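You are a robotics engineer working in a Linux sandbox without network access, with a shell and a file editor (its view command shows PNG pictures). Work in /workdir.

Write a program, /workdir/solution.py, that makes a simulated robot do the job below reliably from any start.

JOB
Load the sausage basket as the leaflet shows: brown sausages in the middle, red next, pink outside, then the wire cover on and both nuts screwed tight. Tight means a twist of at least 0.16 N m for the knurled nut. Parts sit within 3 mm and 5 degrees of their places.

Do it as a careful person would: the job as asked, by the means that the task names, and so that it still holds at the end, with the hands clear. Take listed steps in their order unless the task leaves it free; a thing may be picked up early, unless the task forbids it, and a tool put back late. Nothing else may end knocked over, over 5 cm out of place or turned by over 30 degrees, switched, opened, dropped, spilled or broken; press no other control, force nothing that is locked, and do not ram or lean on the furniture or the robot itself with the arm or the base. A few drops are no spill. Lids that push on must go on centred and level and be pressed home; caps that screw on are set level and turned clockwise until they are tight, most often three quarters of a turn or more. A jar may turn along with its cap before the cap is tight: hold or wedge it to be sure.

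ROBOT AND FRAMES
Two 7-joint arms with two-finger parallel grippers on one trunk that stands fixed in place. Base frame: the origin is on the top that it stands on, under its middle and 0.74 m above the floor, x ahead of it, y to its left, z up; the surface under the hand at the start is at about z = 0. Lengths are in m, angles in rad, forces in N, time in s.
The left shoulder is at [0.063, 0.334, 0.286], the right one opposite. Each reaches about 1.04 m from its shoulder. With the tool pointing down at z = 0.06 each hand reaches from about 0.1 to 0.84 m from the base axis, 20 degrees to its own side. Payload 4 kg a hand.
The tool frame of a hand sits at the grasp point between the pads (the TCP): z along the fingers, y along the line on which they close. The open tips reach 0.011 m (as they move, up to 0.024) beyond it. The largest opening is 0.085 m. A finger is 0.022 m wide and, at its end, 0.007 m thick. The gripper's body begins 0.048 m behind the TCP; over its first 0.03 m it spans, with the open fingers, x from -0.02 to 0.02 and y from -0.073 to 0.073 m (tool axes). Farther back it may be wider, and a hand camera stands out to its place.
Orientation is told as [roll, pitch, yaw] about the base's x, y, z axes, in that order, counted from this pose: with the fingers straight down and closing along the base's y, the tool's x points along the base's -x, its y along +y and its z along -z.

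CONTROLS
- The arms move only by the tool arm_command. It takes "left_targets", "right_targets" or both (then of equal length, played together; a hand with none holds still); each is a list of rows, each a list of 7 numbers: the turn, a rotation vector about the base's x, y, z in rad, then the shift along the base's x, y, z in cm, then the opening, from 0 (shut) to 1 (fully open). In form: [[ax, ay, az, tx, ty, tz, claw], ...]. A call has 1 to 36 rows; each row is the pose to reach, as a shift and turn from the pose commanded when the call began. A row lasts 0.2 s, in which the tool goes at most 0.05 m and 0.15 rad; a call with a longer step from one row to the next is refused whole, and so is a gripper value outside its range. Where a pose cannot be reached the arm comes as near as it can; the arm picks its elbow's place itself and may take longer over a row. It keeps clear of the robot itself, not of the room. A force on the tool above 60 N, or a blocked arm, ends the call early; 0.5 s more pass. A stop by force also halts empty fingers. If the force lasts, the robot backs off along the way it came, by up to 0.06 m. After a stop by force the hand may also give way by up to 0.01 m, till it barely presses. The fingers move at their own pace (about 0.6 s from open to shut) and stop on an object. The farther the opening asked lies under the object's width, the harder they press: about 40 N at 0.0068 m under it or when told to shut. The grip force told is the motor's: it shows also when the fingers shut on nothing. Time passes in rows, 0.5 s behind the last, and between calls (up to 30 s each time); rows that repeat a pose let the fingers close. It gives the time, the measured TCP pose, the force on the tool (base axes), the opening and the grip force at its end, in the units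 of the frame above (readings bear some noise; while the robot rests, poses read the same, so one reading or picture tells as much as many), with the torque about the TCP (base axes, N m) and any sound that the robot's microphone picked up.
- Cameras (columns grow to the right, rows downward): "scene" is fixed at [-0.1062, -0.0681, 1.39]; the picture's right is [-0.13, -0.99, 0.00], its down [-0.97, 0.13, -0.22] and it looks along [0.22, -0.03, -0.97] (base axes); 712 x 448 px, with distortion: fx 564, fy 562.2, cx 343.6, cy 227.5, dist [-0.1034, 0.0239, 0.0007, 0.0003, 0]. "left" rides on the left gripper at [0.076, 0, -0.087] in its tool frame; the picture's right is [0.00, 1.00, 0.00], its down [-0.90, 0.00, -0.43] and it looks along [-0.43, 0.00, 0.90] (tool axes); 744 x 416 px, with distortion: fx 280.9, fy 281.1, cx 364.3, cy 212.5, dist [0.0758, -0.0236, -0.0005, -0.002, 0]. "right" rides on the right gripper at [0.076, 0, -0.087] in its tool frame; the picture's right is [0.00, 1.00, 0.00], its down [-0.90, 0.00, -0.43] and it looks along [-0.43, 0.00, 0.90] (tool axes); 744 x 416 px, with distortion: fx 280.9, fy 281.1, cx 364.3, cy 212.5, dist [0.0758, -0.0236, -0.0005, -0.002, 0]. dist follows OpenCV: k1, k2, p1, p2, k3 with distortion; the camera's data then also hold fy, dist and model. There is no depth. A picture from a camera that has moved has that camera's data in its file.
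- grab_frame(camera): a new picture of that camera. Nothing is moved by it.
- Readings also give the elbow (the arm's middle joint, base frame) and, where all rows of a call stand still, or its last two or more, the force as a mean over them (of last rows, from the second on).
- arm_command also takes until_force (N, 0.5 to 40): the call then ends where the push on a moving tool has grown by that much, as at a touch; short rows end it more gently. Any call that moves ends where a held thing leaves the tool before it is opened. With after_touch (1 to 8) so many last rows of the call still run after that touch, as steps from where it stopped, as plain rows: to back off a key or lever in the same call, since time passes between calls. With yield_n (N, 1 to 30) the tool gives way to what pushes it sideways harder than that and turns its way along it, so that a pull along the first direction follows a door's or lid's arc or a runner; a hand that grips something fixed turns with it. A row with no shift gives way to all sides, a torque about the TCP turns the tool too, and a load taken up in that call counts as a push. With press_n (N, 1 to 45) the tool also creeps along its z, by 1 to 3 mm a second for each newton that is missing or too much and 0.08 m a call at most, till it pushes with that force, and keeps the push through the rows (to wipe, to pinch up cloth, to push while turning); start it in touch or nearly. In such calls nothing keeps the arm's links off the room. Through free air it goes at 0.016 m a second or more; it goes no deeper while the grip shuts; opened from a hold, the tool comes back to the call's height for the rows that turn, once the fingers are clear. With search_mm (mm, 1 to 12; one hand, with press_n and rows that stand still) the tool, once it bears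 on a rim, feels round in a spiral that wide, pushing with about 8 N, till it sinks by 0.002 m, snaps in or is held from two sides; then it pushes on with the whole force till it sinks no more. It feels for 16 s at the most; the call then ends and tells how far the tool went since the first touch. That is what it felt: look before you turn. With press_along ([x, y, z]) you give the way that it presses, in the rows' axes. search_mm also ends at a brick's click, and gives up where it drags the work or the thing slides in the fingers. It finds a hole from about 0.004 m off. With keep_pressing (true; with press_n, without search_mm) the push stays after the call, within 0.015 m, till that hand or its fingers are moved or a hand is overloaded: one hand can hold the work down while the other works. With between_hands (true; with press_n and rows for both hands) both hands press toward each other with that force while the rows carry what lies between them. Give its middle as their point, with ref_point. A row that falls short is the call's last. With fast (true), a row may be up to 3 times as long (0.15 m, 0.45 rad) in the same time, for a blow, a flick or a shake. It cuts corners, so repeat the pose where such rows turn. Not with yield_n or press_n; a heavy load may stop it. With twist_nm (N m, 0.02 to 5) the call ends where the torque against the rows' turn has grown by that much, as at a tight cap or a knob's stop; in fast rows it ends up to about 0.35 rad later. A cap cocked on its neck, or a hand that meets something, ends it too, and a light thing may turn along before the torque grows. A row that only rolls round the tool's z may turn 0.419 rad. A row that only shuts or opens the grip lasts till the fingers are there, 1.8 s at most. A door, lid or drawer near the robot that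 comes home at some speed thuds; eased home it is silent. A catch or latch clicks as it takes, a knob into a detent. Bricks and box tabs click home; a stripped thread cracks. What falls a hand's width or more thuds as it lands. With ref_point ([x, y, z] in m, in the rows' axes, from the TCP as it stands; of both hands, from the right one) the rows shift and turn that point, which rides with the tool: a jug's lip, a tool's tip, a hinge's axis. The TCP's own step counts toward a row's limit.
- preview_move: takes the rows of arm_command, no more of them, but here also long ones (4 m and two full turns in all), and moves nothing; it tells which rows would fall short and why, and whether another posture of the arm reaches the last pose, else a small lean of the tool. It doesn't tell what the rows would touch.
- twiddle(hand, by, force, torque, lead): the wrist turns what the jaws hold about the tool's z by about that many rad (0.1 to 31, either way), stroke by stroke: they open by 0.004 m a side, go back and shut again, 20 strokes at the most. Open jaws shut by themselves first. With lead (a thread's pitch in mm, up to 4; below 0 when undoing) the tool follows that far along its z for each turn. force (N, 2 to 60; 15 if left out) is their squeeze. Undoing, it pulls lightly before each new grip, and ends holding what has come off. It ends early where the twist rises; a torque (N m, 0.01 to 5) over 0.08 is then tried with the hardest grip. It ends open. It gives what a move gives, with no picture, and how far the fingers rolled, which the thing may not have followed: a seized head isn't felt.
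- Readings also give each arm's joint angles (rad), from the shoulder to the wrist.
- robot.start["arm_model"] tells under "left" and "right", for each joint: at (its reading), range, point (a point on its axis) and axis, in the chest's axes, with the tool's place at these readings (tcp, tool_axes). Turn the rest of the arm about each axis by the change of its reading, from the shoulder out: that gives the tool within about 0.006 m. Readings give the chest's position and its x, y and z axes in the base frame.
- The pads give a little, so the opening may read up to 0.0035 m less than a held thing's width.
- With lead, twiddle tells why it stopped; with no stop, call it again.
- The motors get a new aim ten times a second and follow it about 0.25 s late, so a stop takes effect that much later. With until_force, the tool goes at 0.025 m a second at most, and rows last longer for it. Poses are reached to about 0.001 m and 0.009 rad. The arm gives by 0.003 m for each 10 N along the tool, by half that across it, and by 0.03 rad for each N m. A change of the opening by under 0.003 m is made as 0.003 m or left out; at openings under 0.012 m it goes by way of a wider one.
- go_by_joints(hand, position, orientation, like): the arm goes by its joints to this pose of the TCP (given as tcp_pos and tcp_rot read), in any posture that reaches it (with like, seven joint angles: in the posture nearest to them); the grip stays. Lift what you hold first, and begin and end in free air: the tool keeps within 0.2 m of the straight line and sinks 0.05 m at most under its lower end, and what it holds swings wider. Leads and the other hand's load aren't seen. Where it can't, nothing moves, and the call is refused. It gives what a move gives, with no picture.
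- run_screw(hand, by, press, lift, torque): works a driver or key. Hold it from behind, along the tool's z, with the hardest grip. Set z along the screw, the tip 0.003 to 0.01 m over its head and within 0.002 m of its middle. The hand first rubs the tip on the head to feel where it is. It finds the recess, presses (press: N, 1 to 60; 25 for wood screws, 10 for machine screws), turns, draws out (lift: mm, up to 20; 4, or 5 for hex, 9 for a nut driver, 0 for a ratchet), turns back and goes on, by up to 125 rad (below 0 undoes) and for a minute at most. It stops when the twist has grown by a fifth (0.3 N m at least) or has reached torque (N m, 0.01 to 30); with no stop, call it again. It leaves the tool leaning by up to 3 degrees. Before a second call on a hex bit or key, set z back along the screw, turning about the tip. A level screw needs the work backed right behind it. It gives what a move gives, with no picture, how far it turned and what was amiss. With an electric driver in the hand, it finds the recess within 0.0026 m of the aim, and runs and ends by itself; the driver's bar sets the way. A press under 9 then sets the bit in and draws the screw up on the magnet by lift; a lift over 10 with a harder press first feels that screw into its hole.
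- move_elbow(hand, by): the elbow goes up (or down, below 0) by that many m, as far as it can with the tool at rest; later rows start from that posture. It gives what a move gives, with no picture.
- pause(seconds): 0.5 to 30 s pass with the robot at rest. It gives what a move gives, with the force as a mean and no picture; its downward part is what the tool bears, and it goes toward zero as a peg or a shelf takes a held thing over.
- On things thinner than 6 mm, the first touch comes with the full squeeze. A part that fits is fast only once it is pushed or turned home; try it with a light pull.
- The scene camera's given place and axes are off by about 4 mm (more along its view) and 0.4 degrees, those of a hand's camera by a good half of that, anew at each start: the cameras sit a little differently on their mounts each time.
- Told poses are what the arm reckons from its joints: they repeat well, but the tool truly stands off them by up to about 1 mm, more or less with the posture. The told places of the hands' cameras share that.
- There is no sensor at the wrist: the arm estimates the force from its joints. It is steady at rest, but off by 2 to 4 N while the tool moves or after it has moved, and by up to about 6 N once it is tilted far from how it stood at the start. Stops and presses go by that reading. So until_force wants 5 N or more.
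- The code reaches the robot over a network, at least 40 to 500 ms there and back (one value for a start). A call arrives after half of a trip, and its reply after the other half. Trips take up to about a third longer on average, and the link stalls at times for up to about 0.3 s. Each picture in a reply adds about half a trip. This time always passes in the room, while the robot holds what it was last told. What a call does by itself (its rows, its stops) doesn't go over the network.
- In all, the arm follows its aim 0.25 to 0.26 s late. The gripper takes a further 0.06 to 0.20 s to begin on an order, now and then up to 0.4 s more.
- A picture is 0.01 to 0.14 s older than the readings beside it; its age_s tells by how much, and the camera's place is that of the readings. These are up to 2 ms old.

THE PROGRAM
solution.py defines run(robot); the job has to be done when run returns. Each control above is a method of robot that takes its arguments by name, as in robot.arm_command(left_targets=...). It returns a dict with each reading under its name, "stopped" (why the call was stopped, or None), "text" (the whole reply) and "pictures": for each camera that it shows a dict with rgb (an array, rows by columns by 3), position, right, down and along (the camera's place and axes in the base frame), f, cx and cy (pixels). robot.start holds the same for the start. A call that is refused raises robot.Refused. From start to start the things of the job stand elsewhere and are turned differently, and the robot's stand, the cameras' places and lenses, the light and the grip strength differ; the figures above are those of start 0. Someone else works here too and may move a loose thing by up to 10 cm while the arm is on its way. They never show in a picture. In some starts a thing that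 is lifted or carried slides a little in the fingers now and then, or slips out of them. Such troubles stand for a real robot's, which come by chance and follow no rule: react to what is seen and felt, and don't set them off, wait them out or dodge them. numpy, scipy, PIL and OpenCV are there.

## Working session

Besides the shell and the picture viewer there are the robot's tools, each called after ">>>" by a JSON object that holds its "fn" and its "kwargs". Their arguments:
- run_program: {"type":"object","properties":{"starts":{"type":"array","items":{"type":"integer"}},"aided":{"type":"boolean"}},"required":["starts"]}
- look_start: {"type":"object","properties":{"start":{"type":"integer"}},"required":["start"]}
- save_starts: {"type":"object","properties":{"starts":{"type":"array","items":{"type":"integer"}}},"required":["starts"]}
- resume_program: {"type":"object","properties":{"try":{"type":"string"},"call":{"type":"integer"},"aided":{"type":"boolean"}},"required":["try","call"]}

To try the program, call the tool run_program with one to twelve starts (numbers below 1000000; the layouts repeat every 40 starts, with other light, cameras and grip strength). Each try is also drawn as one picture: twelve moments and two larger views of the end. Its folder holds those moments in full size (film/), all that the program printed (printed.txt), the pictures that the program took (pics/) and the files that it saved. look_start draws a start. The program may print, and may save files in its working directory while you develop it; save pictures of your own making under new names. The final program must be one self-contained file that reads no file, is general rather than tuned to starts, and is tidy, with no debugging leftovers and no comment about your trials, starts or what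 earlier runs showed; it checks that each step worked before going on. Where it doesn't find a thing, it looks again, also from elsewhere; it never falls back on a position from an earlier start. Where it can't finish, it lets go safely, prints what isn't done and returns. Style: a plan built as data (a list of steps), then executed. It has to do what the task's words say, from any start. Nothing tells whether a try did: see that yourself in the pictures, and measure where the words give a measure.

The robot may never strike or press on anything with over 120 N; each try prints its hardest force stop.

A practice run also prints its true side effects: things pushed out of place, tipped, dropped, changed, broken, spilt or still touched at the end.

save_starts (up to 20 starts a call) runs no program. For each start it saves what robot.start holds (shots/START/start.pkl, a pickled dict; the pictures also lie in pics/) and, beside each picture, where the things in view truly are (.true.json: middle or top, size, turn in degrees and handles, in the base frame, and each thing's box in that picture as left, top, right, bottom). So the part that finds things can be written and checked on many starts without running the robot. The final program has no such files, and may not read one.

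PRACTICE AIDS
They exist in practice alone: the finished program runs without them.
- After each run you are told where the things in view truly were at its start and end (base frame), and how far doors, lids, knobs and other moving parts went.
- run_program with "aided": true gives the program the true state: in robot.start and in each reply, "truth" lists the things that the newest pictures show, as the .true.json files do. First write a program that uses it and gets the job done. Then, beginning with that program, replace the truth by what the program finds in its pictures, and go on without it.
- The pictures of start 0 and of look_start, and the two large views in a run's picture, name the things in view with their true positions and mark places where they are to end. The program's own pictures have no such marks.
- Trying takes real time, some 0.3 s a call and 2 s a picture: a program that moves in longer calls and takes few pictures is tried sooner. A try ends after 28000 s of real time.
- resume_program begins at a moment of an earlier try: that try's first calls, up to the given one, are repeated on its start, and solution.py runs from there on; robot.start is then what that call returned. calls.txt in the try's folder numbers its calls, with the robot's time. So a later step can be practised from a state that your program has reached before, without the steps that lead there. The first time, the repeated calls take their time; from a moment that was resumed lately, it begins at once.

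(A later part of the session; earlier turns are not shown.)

View /workdir/tmp/sheet.png

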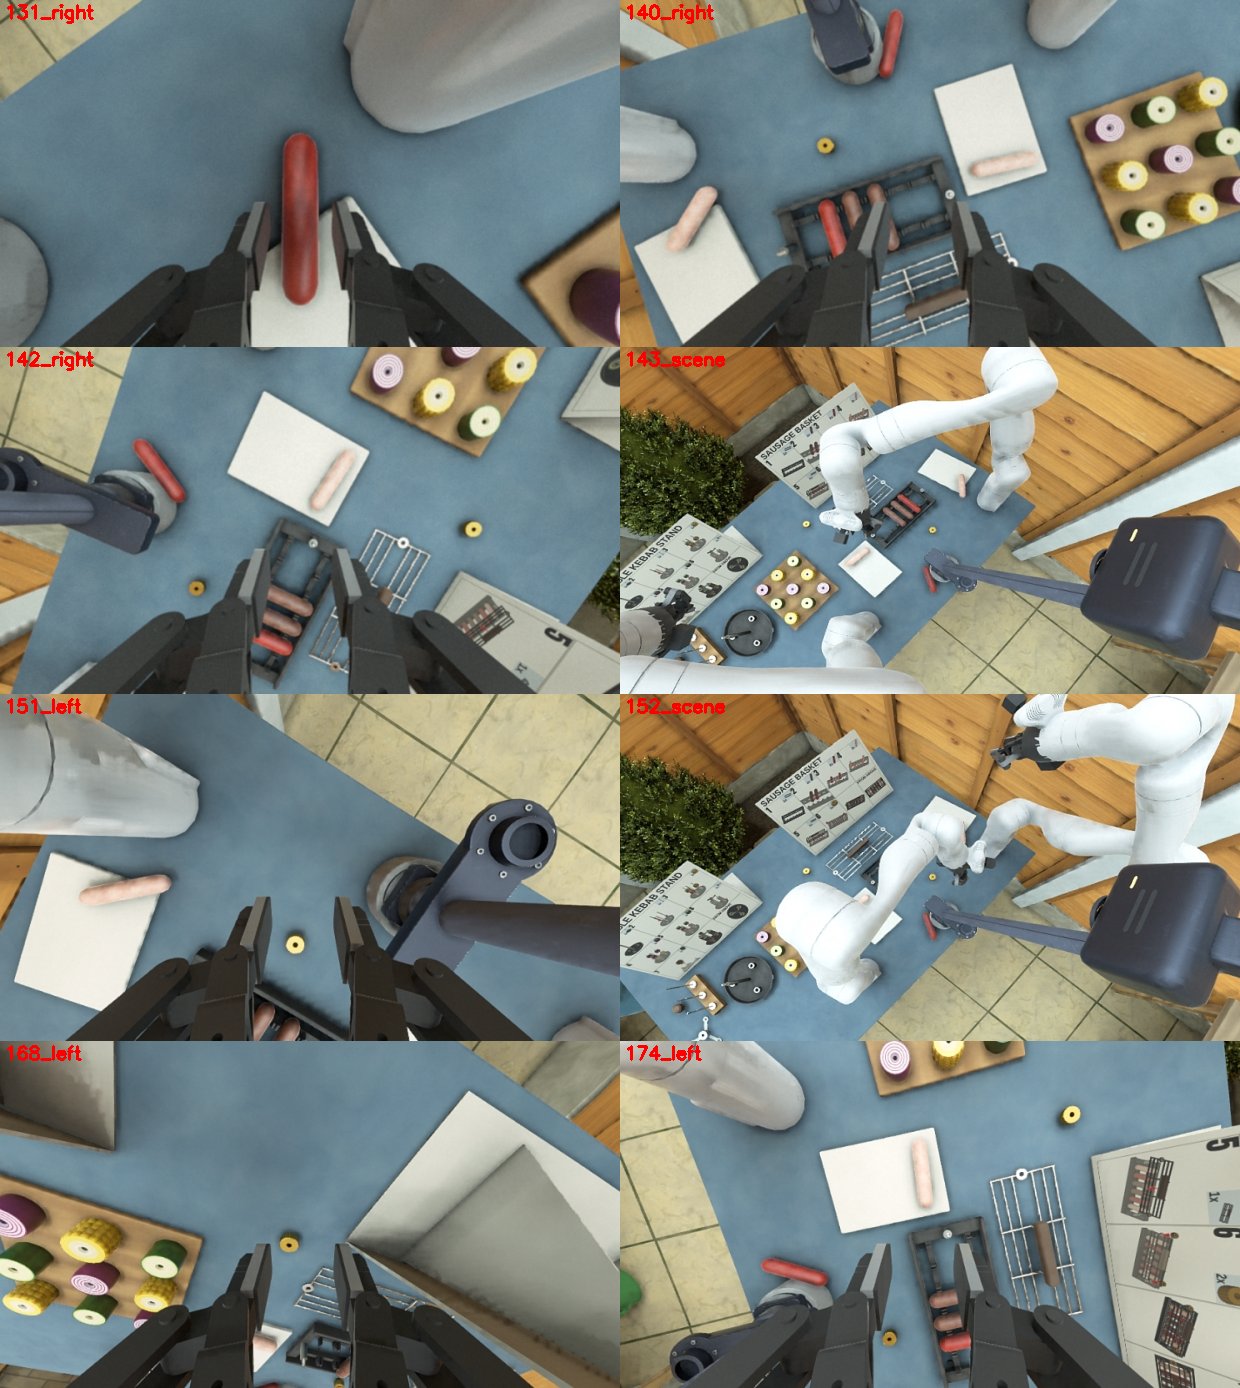

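```bash
cd /workdir && cat src/a_head.py src/b_arm.py
```

```text
"""Load the sausage basket: brown, red and pink sausages, then the wire cover, then both nuts.

Lengths are in m and angles in rad. A pose is a 4 x 4 matrix in the base frame.
"""
import itertools
from collections import Counter
from dataclasses import dataclass, replace

import cv2
import numpy as np
from scipy import ndimage
from scipy.spatial.transform import Rotation

HANDS = ("left", "right")
X, Y, Z = np.eye(3)
DOWN = np.diag([-1.0, 1.0, -1.0])
FULL_OPENING = 0.085
STIFFNESS = 3300    # of an arm along its tool, N / m

# The parts, in their own frames: x along their length, z up.
SAUSAGE_RADIUS, SAUSAGE_HALF = 0.0115, 0.0417
NUT_RADIUS, HUB_RADIUS, BORE_RADIUS = 0.0119, 0.0068, 0.00345
NUT_HALF, NUT_WAIST, NUT_LEAD = 0.008, -0.0022, 0.001       # the knurl lies above the waist, the hub below it
STUD_X, STUD_SHOULDER, STUD_TOP = 0.127, 0.0395, 0.052
BOARD, SLOT_Z, HANDLE_Z = 0.008, 0.026, 0.035
STARTED_NUT_Z, TIGHT_NUT_Z = 0.057, 0.0515
START_TURN = 0.5
SAUSAGES = ("brown", "red", "pink")


class Trouble(Exception):
    """A step did not work this time."""


# ---------------------------------------------------------------- geometry

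def turn(axis, angle):
    """Rotation matrices about the coordinate axis 0, 1 or 2."""
    i, j = (axis + 1) % 3, (axis + 2) % 3
    m = np.zeros(np.shape(angle) + (3, 3))
    m[..., axis, axis] = 1
    m[..., i, i] = m[..., j, j] = np.cos(angle)
    m[..., j, i] = np.sin(angle)
    m[..., i, j] = -m[..., j, i]
    return m


def pose(position=(0, 0, 0), axes=np.eye(3)):
    m = np.eye(4)
    m[:3, :3], m[:3, 3] = axes, position
    return m


def lying(x, y, z, yaw, lean=0.0):
    return pose((x, y, z), turn(2, yaw) @ turn(1, lean))


def shifted(frame, by):
    return pose(frame[:3, 3] + by, frame[:3, :3])


def carry(frame, points):
    return np.asarray(points, float) @ frame[:3, :3].T + frame[:3, 3]


def inverse(frame):
    return pose(-frame[:3, 3] @ frame[:3, :3], frame[:3, :3].T)


def heading(frame):
    return np.arctan2(-frame[0, 1], frame[1, 1])


def leaning(frame):
    """How far a frame is tipped about its own y."""
    return np.arctan2(-frame[2, 0], frame[2, 2])


def wrap(angle, period=2 * np.pi):
    return (angle + period / 2) % period - period / 2


def norm(vectors):
    return np.linalg.norm(vectors, axis=-1)


def unit(vectors):
    return vectors / (norm(vectors)[..., None] + 1e-12)


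def box(frame, low, high, radius=0.0):
    """A solid: the box between two corners in a frame, swollen by a radius."""
    low, high = np.array(low, float), np.array(high, float)
    return carry(frame, (low + high) / 2), frame[:3, :3], (high - low) / 2, radius


def rod(start, end, radius):
    along = np.subtract(end, start)
    axes = np.linalg.svd(along[None])[2].T
    return np.add(start, end) / 2, axes, X * norm(along) / 2, radius


def distance(points, solids):
    """From each point to the nearest of the solids; below zero inside one."""
    nearest = np.ones(points.shape[:-1])
    for centre, axes, half, radius in solids:
        over = np.abs((points - centre) @ axes) - half
        nearest = np.minimum(nearest, norm(np.maximum(over, 0)) + np.minimum(over.max(-1), 0) - radius)
    return nearest


# ---------------------------------------------------------------- the robot's shape

def finger_reach(opening):
    """How far the finger tips stand out beyond the TCP."""
    return np.sqrt(0.057 ** 2 - (opening / 2 - 0.0063) ** 2) - 0.033


def hand_balls(opening):
    """The hand as balls (x, y, z, radius) in the tool frame."""
    tip, half = finger_reach(opening), opening / 2
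    balls = [(0, 0, -0.072, 0.03), (0, 0, -0.11, 0.042), (0, 0, -0.16, 0.048), (0, 0, -0.21, 0.05),
             (0.08, 0, -0.095, 0.03), (0.05, 0.025, -0.165, 0.028), (0.05, -0.025, -0.165, 0.028)]
    for side in (1, -1):
        balls += [(0, side * (0.034 + 0.4 * half), -0.066, 0.024), (0, side * (half + 0.014), tip - 0.057, 0.018),
                  (0, side * (half + 0.008), tip - 0.036, 0.012), (0, side * (half + 0.008), tip - 0.023, 0.007)]
        balls += [(x, side * (half + 0.0035), tip - z, 0.004) for x in (-0.007, 0.007) for z in (0.004, 0.016)]
    return np.array(balls)


class Arm:
    """Kinematics of one arm; all methods take many postures at once."""
    UPPER, FORE, HAND = 0.4208, 0.3143, 0.3095
    LOW = np.array([-3.054, -2.199, -3.054, 0.035, -3.054, -2.042, -3.054])
    HIGH = np.array([3.054, 2.199, 3.054, 2.531, 3.054, 2.042, 3.054])
    RADII = np.array([0.05, 0.055, 0.07, 0.05, 0.045, 0.045, 0.062, 0.048])

    def __init__(self, hand):
        side = 1 if hand == "left" else -1
        self.shoulder = np.array([0.06, 0.33 * side, 0.2859])
        self.offsets = 0.0117 * side, -0.0128 * side
        self.signs = np.array([-side, 1, side, 1, side, 1, side])
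        self.column = rod(self.shoulder * (1, 1, 0), self.shoulder, 0.05)

    def forward(self, joints):
        """Shoulder, elbow, wrist, TCP and the tool's axes."""
        t = np.moveaxis(joints * self.signs, -1, 0)
        first = turn(2, t[0]) @ turn(1, t[1])
        upper = first @ turn(2, t[2])
        fore = upper @ turn(1, t[3])
        tool = fore @ turn(2, t[4]) @ turn(1, t[5]) @ turn(2, t[6] + np.pi)
        shoulder = self.shoulder + self.offsets[0] * first[..., 1]
        elbow = shoulder + self.UPPER * upper[..., 2] + self.offsets[1] * upper[..., 1]
        wrist = elbow + self.FORE * fore[..., 2]
        return shoulder, elbow, wrist, wrist + self.HAND * tool[..., 2], tool

    def tool(self, joints):
        return pose(*self.forward(joints)[3:])

    def stretch(self, tool):
        """From the shoulder to the wrist."""
        return carry(tool, -self.HAND * Z) - self.shoulder

    def within_reach(self, tool):
        return 0.25 < norm(self.stretch(tool)) < 0.72

    def solve(self, tool):
        """The postures that reach a pose, finely spaced along the first joint."""
        reach, side = self.stretch(tool), self.offsets[1]
        t0 = np.arctan2(reach[1], reach[0]) + np.linspace(-1.6, 1.6, 129)
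        u = reach @ turn(2, t0) - self.offsets[0] * Y
        bend = (norm(u) ** 2 - side ** 2 - self.UPPER ** 2 - self.FORE ** 2) / (2 * self.UPPER * self.FORE)
        t3 = np.arccos(np.clip(bend, -1, 1))
        out, up = self.FORE * np.sin(t3), self.UPPER + self.FORE * bend
        swivel = u[:, 1] / np.hypot(out, side)
        real = (abs(bend) < 1) & (abs(swivel) < 1)
        t2 = np.arcsin(np.clip(swivel, -1, 1)) - np.arctan2(side, out)
        t1 = np.arctan2(u[:, 0], u[:, 2]) - np.arctan2(out * np.cos(t2) - side * np.sin(t2), up)
        m = np.swapaxes(turn(2, t0) @ turn(1, t1) @ turn(2, t2) @ turn(1, t3), 1, 2) @ tool[:3, :3]
        t4, t5 = np.arctan2(m[:, 1, 2], m[:, 0, 2]), np.arccos(np.clip(m[:, 2, 2], -1, 1))
        t6 = np.arctan2(m[:, 2, 1], -m[:, 2, 0]) - np.pi
        joints = wrap(np.stack([t0, t1, t2, t3, t4, t5, t6], 1)[real]) * self.signs
        return joints[self.slack(joints) > 0.1]

    def slack(self, joints):
        return np.minimum(joints - self.LOW, self.HIGH - joints).min(-1)

    def balls(self, joints):
        """The middles of balls of RADII along the links, then the TCP and the tool's axes."""
        shoulder, elbow, wrist, tcp, axes = self.forward(joints)
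        points = [shoulder + (elbow - shoulder) * f for f in (0.5, 0.75, 1)]
        points += [elbow + (wrist - elbow) * f for f in (0.25, 0.5, 0.75, 1)] + [wrist + 0.055 * axes[..., 2]]
        return np.stack(points, -2), tcp, axes

    def solids(self, joints):
        shoulder, elbow, wrist, tcp, axes = self.forward(joints)
        tool = pose(tcp, axes)
        return [rod(shoulder, elbow, 0.065), rod(elbow, wrist, 0.06), rod(wrist, carry(tool, -0.1 * Z), 0.05),
                box(tool, (0, -0.045, -0.17), (0.07, 0.045, -0.07), 0.03),
                box(tool, (0, -0.045, -0.07), (0, 0.045, 0.005), 0.022)]


ARMS = {hand: Arm(hand) for hand in HANDS}
TRUNK = [arm.column for arm in ARMS.values()] + [
    rod((0, 0, 0), (0, 0, 0.07), 0.052), rod((0.01, 0, 0.09), (-0.05, 0, 0.12), 0.04),
    rod((0, 0, 0.09), (-0.2, 0, 0.75), 0.035)]
HEAD = rod((-0.15, 0.03, 0.83), (-0.15, -0.03, 0.83), 0.11)


def rest_postures(edge):
    """The arms fold back out of the way; with the fence close by, the right one stays in front and goes high."""
    right = [-0.3, -0.8, -0.25, 1.45, 0, 1.85, 0] if edge < -0.405 else [0.6, 0.25, 0.25, 0.8, 0, 1.75, 0]
    return {"left": np.array([-0.5, -0.35, 0, 1.45, 0, 1.7, 0]), "right": np.array(right)}


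class Space:
    """The room that one arm has, given the tall things, the other arm and what the hand holds."""
    TRAVEL_HEIGHT = 0.085

    def __init__(self, hand, tall, other_joints, opening, load=()):
        self.arm, other = ARMS[hand], other_hand(hand)
        self.solids = [*tall, *TRUNK, HEAD]
        self.solids += [(*solid[:3], solid[3] + 0.015) for solid in ARMS[other].solids(other_joints)]
        self.opening, self.balls = opening, np.vstack([hand_balls(opening), *load])

    def hand_gap(self, tool, small=()):
        """Clearance of the hand; of the small things, all but its fingers keeps a wider berth."""
        points, radii = carry(tool, self.balls[:, :3]), self.balls[:, 3]
        gaps = distance(points, self.solids), distance(points, small) - 0.02 * (radii > 0.025), points[:, 2]
        return (np.min(gaps, 0) - radii).min()

    def link_gap(self, joints):
        points, tcp, axes = self.arm.balls(joints)
        gap = np.minimum(distance(points, self.solids), points[..., 2] - self.TRAVEL_HEIGHT) - Arm.RADII
        camera = tcp + axes @ (0.06, 0, -0.12)
        return np.minimum(gap.min(-1), norm(points[..., :3, :] - camera[..., None, :]).min(-1) - 0.13)

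    def travel_gap(self, joints):
        """Clearance on the way, where the hand stays above the things on the table."""
        tcp, axes = self.arm.forward(joints)[3:]
        points = tcp[..., None, :] + self.balls[:, :3] @ np.swapaxes(axes, -1, -2)
        gap = np.minimum(distance(points, self.solids), points[..., 2] - self.TRAVEL_HEIGHT) - self.balls[:, 3]
        return np.minimum(gap.min(-1), self.link_gap(joints))

    def posture(self, tools, leap=0.7):
        """The easiest posture for the first pose from which the others follow: (strain, joints) or None."""
        if not all(self.arm.within_reach(tool) for tool in tools):
            return None
        for count, tool in enumerate(tools):
            joints = self.arm.solve(tool)
            gap = self.link_gap(joints)
            joints, gap = joints[gap > 0.012], gap[gap > 0.012]
            if not len(joints):
                return None
            strain = (20 * np.maximum(0.07 - gap, 0) + 2 * np.maximum(0.4 - self.arm.slack(joints), 0)
                      + 2 * np.maximum(0.7 - joints[:, 3], 0) + 2 * np.maximum(0.5 - abs(joints[:, 5]), 0)
                      + 2 * np.maximum(abs(joints[:, 0]) - 1.7, 0) + 2 * np.maximum(-0.6 - joints[:, 1], 0)
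                      + 0.3 * joints[:, 2] ** 2)
            if count == 0:
                first, last, worst = joints, joints, strain
                continue
            steps = abs(last[:, None] - joints).max(-1)
            nearest = norm(last[:, None] - joints).argmin(1)
            worst = np.maximum(worst, strain[nearest]) + 99 * (steps[np.arange(len(last)), nearest] > leap)
            last = joints[nearest]
        return (worst.min(), first[worst.argmin()]) if worst.min() < 99 else None

    def route(self, start, goal, random):
        """Postures from start to goal with clear straight joint moves between them."""
        ends = self.travel_gap(np.array([start, goal]))

        def clear(a, b):
            way = np.linspace(a, b, int(abs(b - a).max() / 0.03) + 2)
            least = np.minimum(ends[0] - 0.002 + 0.03 * norm(way - start), ends[1] - 0.002 + 0.03 * norm(way - goal))
            return bool((self.travel_gap(way) > np.minimum(least, 0.02)).all())

        def shortened(way):
            last = next(i for i in range(len(way) - 1, 0, -1) if i == 1 or clear(way[0], way[i]))
            return way[-1:] if last == len(way) - 1 else [way[last], *shortened(way[last:])]

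        def length(way):
            return norm(np.diff(way, axis=0)).sum()

        if clear(start, goal):
            return [goal]
        outs, ins = [[start]], [[goal]]     # the clear ways from either end
        for spread in (0.15, 0.3) + (0.5, 0.8) * 6:
            firsts, lasts = (random.choice([way[-1] for way in ways], 400) for ways in (outs, ins))
            vias = firsts + (lasts - firsts) * random.random((400, 1)) + random.normal(0, spread, (400, 7))
            downward = self.arm.forward(vias)[4][:, 2, 2] < -0.55
            vias = vias[downward & (self.arm.slack(vias) > 0.1) & (self.travel_gap(vias) > 0.035)]
            for ways in (outs, ins):
                steps = norm(vias[:, None] - [way[-1] for way in ways])
                longer = [ways[steps[i].argmin()] + [vias[i]] for i in np.argsort(steps.min(1))[:40]]
                ways += [way for way in longer if clear(*way[-2:])]
            pairs = sorted(itertools.product(outs, ins), key=lambda pair: norm(pair[0][-1] - pair[1][-1]))
            ways = [shortened(out + into[::-1]) for out, into in pairs[:40] if clear(out[-1], into[-1])]
            if ways:
                return min(ways, key=lambda way: length([start, *way]))
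        raise Trouble("no clear way for the arm")


def other_hand(hand):
    return HANDS[1 - HANDS.index(hand)]
```

```bash
cd /workdir && cat src/d_view.py
```

```text
# ---------------------------------------------------------------- pictures

def ramp(values, zero, one):
    return np.clip((values - zero) / (one - zero), 0, 1)


def bells(values, middles, widths):
    """A row of weights for the values round each of the middles."""
    return np.exp(-0.5 * ((values - middles[:, None]) / widths[:, None]) ** 2)


def grid(xs, ys, z):
    return np.stack(np.broadcast_arrays(xs[:, None], ys, z), -1)


def struck(eye, points, solids, margin=0.0, beyond=0.0):
    """Which sight lines to the points, or that much farther, pass through one of the solids."""
    hit = np.zeros(points.shape[:-1], bool)
    lengths = norm(points - eye)
    for centre, axes, half, radius in solids:
        start, way = (eye - centre) @ axes, (points - eye) @ axes / lengths[..., None] + 1e-9
        near = -start / way - (half + radius + margin) / abs(way)
        far = -start / way + (half + radius + margin) / abs(way)
        hit |= np.maximum(near.max(-1), 0) < np.minimum(far.min(-1), lengths + beyond)
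    return hit


class Camera:
    """A lens at a place; its frame has x to the picture's right, y down and z along the view."""

    def __init__(self, picture, frame=None):
        axes = np.column_stack([picture[name] for name in ("right", "down", "along")])
        self.frame = pose(picture["position"], axes) if frame is None else frame
        self.focus, self.centre = np.array([picture["f"], picture["fy"]]), np.array([picture["cx"], picture["cy"]])
        self.lens, self.size = picture["dist"], np.array(picture["rgb"].shape[1::-1])

    @property
    def eye(self):
        return self.frame[:3, 3]

    def project(self, points):
        """Pixels; what lies far outside of the picture gets a pixel outside of it."""
        local = carry(inverse(self.frame), points)
        plane = local[..., :2] / np.maximum(local[..., 2:], 1e-3)
        x, y, square = plane[..., 0], plane[..., 1], (plane ** 2).sum(-1)
        k1, k2, p1, p2, k3 = self.lens
        bent = plane * (1 + square * (k1 + square * (k2 + square * k3)))[..., None]
        bent += np.stack([2 * p1 * x * y + p2 * (square + 2 * x * x), 2 * p2 * x * y + p1 * (square + 2 * y * y)], -1)
        wide = np.sqrt(square) > 1.1 * norm(self.size / 2 / self.focus)
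        return np.where(wide[..., None], -99.0, bent * self.focus + self.centre)

    def sees(self, points, blinds, margin=0.0):
        seen = (abs(self.project(points) - self.size / 2) < self.size / 2 - 5).all(-1)
        seen[seen] = ~struck(self.eye, points[seen], blinds, margin)
        return seen


class View(Camera):
    """A picture, with how much each pixel looks like each material. Colours are judged against the blue table."""

    def __init__(self, picture, frame=None):
        super().__init__(picture, frame)
        self.rgb = cv2.GaussianBlur(picture["rgb"].astype(np.float32), (0, 0), 0.5)
        white = ramp(self.rgb.min(-1), 238, 252)
        self.glare = cv2.erode(white, np.ones((5, 5)))
        logs = np.log(self.rgb + 10)
        tones = np.dstack([logs[..., 0] - logs[..., 1], logs[..., 1] - logs[..., 2], logs.mean(-1)])
        ground = grid(np.arange(-0.06, 0.7, 0.01), np.arange(-0.9, 0.6, 0.01), 0.0)
        ground = ground[self.sees(ground, []) & (unit(self.eye - ground)[..., 2] > 0.4)]
        samples = self.sample(tones, self.project(ground))
        samples = samples if len(samples) > 100 else tones[::8, ::8].reshape(-1, 3)
        samples = samples[samples[:, 2] > np.percentile(samples[:, 2], 90) - 1.2]
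        warmth = samples[:, :2].sum(1)
        table = np.median(samples[warmth < np.percentile(warmth, 10) + 0.08], 0)
        self.tones = tones - table.astype(np.float32) + np.float32([-0.19, -0.11, 0])
        red, yellow, light = np.moveaxis(self.tones, -1, 0)
        blue, rosy = ramp(red + yellow, -0.08, -0.22), ramp(yellow - red, 0.25, 0.1)
        self.materials = {
            "table": blue,
            "pink": np.dstack([np.maximum(ramp(red, -0.02, 0.12) * rosy, white / 2), 3 * ramp(red, -0.1, 0.12) * rosy]),
            "brown": np.dstack([ramp(red, 0.05, 0.15), 2 * ramp(red, -0.1, 0.25)]),
            "red": ramp(red, 0.12, 0.35),
            "brass": np.dstack([5 * np.maximum(yellow - np.maximum(red, 0) / 3 - 0.05, 0) * np.exp(light),
                                2 * light * ramp(yellow - np.maximum(red, 0), -0.02, 0.04) * (1 - blue),
                                ramp(yellow - np.maximum(red, 0), -0.05, 0.15)]),
            "dark": (1 - blue) * ramp(light, 0.1, -0.2) * ramp(red, 0.15, 0.07),
            "pale": (1 - blue) * ramp(light, -0.3, 0.05) * ramp(red, 0.2, 0.1)}

    @staticmethod
    def sample(image, pixels):
        shape = pixels.shape[:-1] + image.shape[2:]
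        if not pixels.size:
            return np.zeros(shape)
        rows = pixels.astype(np.float32).reshape(-1, pixels.shape[-2], 2)
        return cv2.remap(image, rows, None, cv2.INTER_LINEAR, borderMode=cv2.BORDER_REPLICATE).reshape(shape)

    def light(self, points):
        return self.sample(self.tones, self.project(points))[..., 2]

    def dazzled(self, points, material="pink"):
        """At which points a light material could hide in a burnt-out part of the picture."""
        return (self.sample(self.glare, self.project(points)) > 0.6) & (material in ("pink", "pale"))

    def edges(self, material, pixels, depth):
        """Along rows of points half a pixel apart: how clearly the material, judged over `depth`, ends at each."""
        slope = norm(np.gradient(self.sample(self.rgb, pixels), axis=1)) * 2
        sharp = (slope / (ndimage.maximum_filter1d(slope, 2 * depth + 1, axis=1) + 1e-3)) ** 4
        if material is None:
            return sharp * ramp(slope, 2, 14)
        side = np.r_[np.ones(depth - 1) / (depth - 1), 0]
        signs = np.atleast_3d(self.sample(self.materials[material], pixels))
        step = ndimage.correlate1d(signs, np.r_[side, 0, -side[::-1]], axis=1).max(-1)
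        return sharp * ramp(slope, 1, 5) * ramp(ndimage.maximum_filter1d(step, 3, axis=1), 0.05, 0.45)


# ---------------------------------------------------------------- outlines
# An outline is an array with three vectors for each of its points: place, direction, and the way out of the thing.

def straight(start, end, out, spacing=0.004):
    count = int(norm(np.subtract(end, start)) / spacing) + 2
    places = np.linspace(start, end, 2 * count + 1)[1::2]
    return np.stack(np.broadcast_arrays(places, unit(np.subtract(end, start)), unit(np.array(out, float))), 1)


def circle(centre, radius, axis=Z, count=28):
    first = unit(np.cross(axis, X if abs(axis[0]) < 0.7 else Y))
    angles = np.linspace(0, 2 * np.pi, count, endpoint=False)[:, None]
    out = first * np.cos(angles) + np.cross(axis, first) * np.sin(angles)
    return np.stack([centre + abs(radius) * out, np.cross(axis, out), np.sign(radius) * out], 1)


def rod_outline(eye, start, end, radius, spacing=0.004):
    along = unit(np.subtract(end, start))
    toward = eye - start - along * ((eye - start) @ along)
    lean = min(radius / (norm(toward) + 1e-9), 1)
    outs = [lean * unit(toward) + side * np.sqrt(1 - lean ** 2) * np.cross(along, unit(toward)) for side in (1, -1)]
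    return np.vstack([straight(start + radius * out, end + radius * out, out, spacing) for out in outs])


def bar_outline(eye, low, high):
    """The edges of a box between a face that shows and one that does not."""
    corners, parts = np.array([low, high]), []
    shows = [eye < corners[0], eye > corners[1]]
    for along, first, second in itertools.product(range(3), (0, 1), (0, 1)):
        i, j = (along + 1) % 3, (along + 2) % 3
        if shows[first][i] != shows[second][j]:
            ends, out = corners.copy(), np.zeros(3)
            ends[:, i], ends[:, j], out[[i, j]] = corners[first, i], corners[second, j], (first - 0.5, second - 0.5)
            parts.append(straight(*ends, out, 0.005))
    return np.vstack(parts)


def sausage_outline(eye):
    radius = 0.97 * SAUSAGE_RADIUS
    parts = [rod_outline(eye, -SAUSAGE_HALF * X, SAUSAGE_HALF * X, radius)]
    for end in (SAUSAGE_HALF * X, -SAUSAGE_HALF * X):
        lean, toward = radius / norm(eye - end), unit(eye - end)
        rim = circle(end + radius * lean * toward, radius * np.sqrt(1 - lean ** 2), toward)
        parts.append(rim[(rim[:, 0] - end) @ end > 0])
    return np.vstack(parts)


def nut_outline(eye):
    """The rims and the bore that show; from the side, where the ridges mislead, the bare silhouette."""
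    up = unit(eye)[2]
    parts = [circle(NUT_HALF * Z, NUT_RADIUS), circle(NUT_WAIST * Z, NUT_RADIUS)]
    parts += [circle(-NUT_HALF * Z, HUB_RADIUS, count=16)] * int(up < 0.4)
    parts += [rod_outline(eye, NUT_WAIST * Z, NUT_HALF * Z, NUT_RADIUS, 0.003)] * int(abs(up) < 0.8)
    parts += [rod_outline(eye, -NUT_HALF * Z, NUT_WAIST * Z, HUB_RADIUS, 0.003)] * int(abs(up) < 0.4)
    line = np.vstack(parts)
    steps = np.arange(-0.015 if -0.8 < up < 0.6 else 0.001, 0.016, 0.002)
    sights = line[:, 0] + 0.0002 * line[:, 2] + unit(eye - line[:, 0]) * steps[:, None, None]
    inside = norm(sights[..., :2]) < np.where(sights[..., 2] > NUT_WAIST, NUT_RADIUS, HUB_RADIUS)
    bore = [circle(np.sign(up) * NUT_HALF * Z, -BORE_RADIUS, count=14)] * int(abs(up) > 0.4)
    return np.vstack([line[~(inside & (abs(sights[..., 2]) < NUT_HALF)).any(0)], *bore])


def cover_outline(eye):
    wires = [rod_outline(eye, np.array(start), np.array(end), WIRE_RADIUS, 0.008) for start, end in COVER_WIRES]
    eyelets = [circle(np.array([x, 0, 0.003]), radius, count=count)
               for x in (STUD_X, -STUD_X) for radius, count in ((0.0092, 28), (-0.0038, 14))]
    return np.vstack(wires + eyelets)


def basket_outline(eye):
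    edges = np.vstack([bar_outline(eye, *bar) for bar in BASKET_BARS])
    beside = edges[:, 0] + 0.001 * edges[:, 2]
    return edges[~struck(eye, beside, Thing("basket", np.eye(4)).solids(), beyond=1.0)]


def leaflet_outline(eye):
    up = turn(1, np.pi / 6) @ Z * 0.3
    return np.vstack([straight(-0.21 * Y, 0.21 * Y, -X - Z, 0.01)]
                     + [straight(y * Y, y * Y + up, y * Y, 0.01) for y in (0.21, -0.21)])


THICKNESS = {"pink": 0.005, "brown": 0.004, "red": 0.004, "brass": 0.0015, "dark": 0.002, "pale": 0.001, None: 0.001}
EDGE_BIAS = 0.5     # pixels by which all edges of a thing may seem moved outward


@dataclass
class Match:
    frame: np.ndarray
    share: float = 0.0      # how much of the outline is in sight
    agreement: float = 0.0  # how well that part lies on edges of the picture
    doubt: float = 1.0      # how far off that may still leave the thing's ends


def moved(frame, by):
    return frame @ pose(by[:3], Rotation.from_rotvec(by[3:6]).as_matrix())


def match(view, outline, material, frame, spread, blinds, reach=0.008):
    """Moves a frame, within the spread of its three shifts and three turns, till its outline lies on edges."""
    stiffness, total = np.diag(np.r_[spread, EDGE_BIAS] ** -2), np.zeros(7)
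    for width in (reach, reach / 3, 0.0):
        line = outline(carry(inverse(frame), view.eye))
        seen = view.sees(carry(frame, line[:, 0]), blinds, 0.001) & ~view.dazzled(carry(frame, line[:, 0]), material)
        if seen.sum() < 12:
            return Match(frame)
        places, along, out = np.moveaxis(line[seen], 1, 0)
        pixels = view.project(carry(frame, places))
        flows = np.stack([view.project(carry(frame, places + 1e-5 * axis)) - pixels for axis in np.eye(3)], -1) / 1e-5
        normals = unit(np.einsum("nij,nj->ni", flows, along) @ [[0, 1], [-1, 0]])
        normals *= np.sign(np.einsum("ni,nij,nj->n", normals, flows, out))[:, None]
        gains = np.einsum("ni,nij->nj", normals, flows)
        slopes = np.column_stack([gains, np.cross(places, gains), np.ones(len(gains))])
        first = np.clip(width / 2 * norm(gains), 1.2, 14)
        depth = int(np.clip(2 * THICKNESS[material] * np.median(norm(gains)), 3, 18))
        offsets = np.arange(-int(5 * first.max()) - depth, int(5 * first.max()) + depth + 1) / 2
        edges = view.edges(material, pixels[:, None] + offsets[:, None] * normals[:, None], depth)
        step = np.zeros(7)
        for narrowing in (1, 1, 0.7, 0.7, 0.5, 0.5):
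            blur = np.maximum(first * narrowing, 0.9)
            pull = edges * bells(offsets, slopes @ step, blur)
            targets = pull @ offsets / (pull.sum(1) + 1e-9)
            weighted = slopes.T * 0.4 * pull.sum(1) / (pull.sum(1) + 1) / blur ** 2
            step = np.linalg.solve(weighted @ slopes + stiffness, weighted @ targets - stiffness @ total)
        frame, total = moved(frame, step), total + np.r_[step[:6], 0]
    found = (edges * bells(offsets, slopes @ step, np.maximum(0.0006 * norm(gains), 1))).max(1)
    sides = np.maximum(unit(gains[:, :2]) @ [[1, -1, 0, 0], [0, 0, 1, -1]], 0) ** 2
    agreement = np.prod((found @ sides + found.mean()) / (sides.sum(0) + 1)) ** 0.25
    errors = np.sqrt(np.diag(np.linalg.inv(0.4 * slopes.T @ slopes + stiffness)))
    error = max(*errors[:2], errors[5] * (abs(line[:, 0, 0]).max() - NUT_RADIUS))
    return Match(frame, seen.mean(), agreement, np.hypot(error, 0.004 * norm(frame[:3, 3] - view.eye)))


PAD_EDGES = (   # from, to (in mm from the middle of a pad's tip) and the way out
    ((-11, 0, -6), (-11, 0, -34), -X), ((4, 0, 0), (-4, 0, 0), Z), ((11, 1, -3), (11, 6, -3), Z),
    ((11, 2, -37.5), (11, 6, -37.5), -Z), ((11, 7, -5), (11, 7, -35), Y), ((11, 1.5, -5), (11, 1.5, -35), -Y))


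def pad_outline(opening):
    """The clear edges of both finger pads, in the tool frame."""
    tip = 0, opening / 2, finger_reach(opening)
    return np.vstack([straight(*(np.array([start, end]) / 1000 + tip) * mirror, out * mirror, 0.002)
                      for mirror in ((1, 1, 1), (1, -1, 1)) for start, end, out in PAD_EDGES])


def finger_blinds(tool, opening):
    """What a hand's own palm and fingers hide from its camera."""
    tip, half, blinds = finger_reach(opening), opening / 2, [box(tool, (-0.02, -0.04, -0.1), (0.02, 0.04, -0.05))]
    for side in (1, -1):
        own = tool @ pose((0, side * half, tip), np.diag([1, side, 1]))
        blinds += [box(own, (-0.01, 0.0012, -0.06), (0.01, 0.007, -0.002)),
                   box(own, (-0.007, 0.007, -0.06), (0.007, 0.016, -0.016)),
                   box(own, (-0.014, 0.002, -0.08), (0.014, 0.02, -0.046))]
        knuckle, joint = carry(own, (0, 0.022, -0.056)), carry(tool, (0, side * 0.054, -0.075))
        blinds += [rod(knuckle + x * tool[:3, 0], joint + x * tool[:3, 0], 0.009) for x in (0.006, -0.006)]
    return blinds


def true_mount(picture, tool, opening):
    """The camera's frame on its tool, corrected by where the finger pads show; None if they are not made out."""
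    view = View(picture)
    told = inverse(view.frame) @ tool
    pads = pad_outline(opening) @ told[:3, :3].T + np.outer((1, 0, 0), told[:3, 3])
    starts = [view.frame @ pose((x, y, 0)) for x, y in itertools.product((0, 0.003, -0.003), repeat=2)]
    best = max((match(view, lambda eye: pads, None, start, [0.004] * 6, [], 0.005) for start in starts),
               key=lambda found: found.agreement)
    return inverse(best.frame @ told) @ view.frame if best.agreement > 0.65 else None
```

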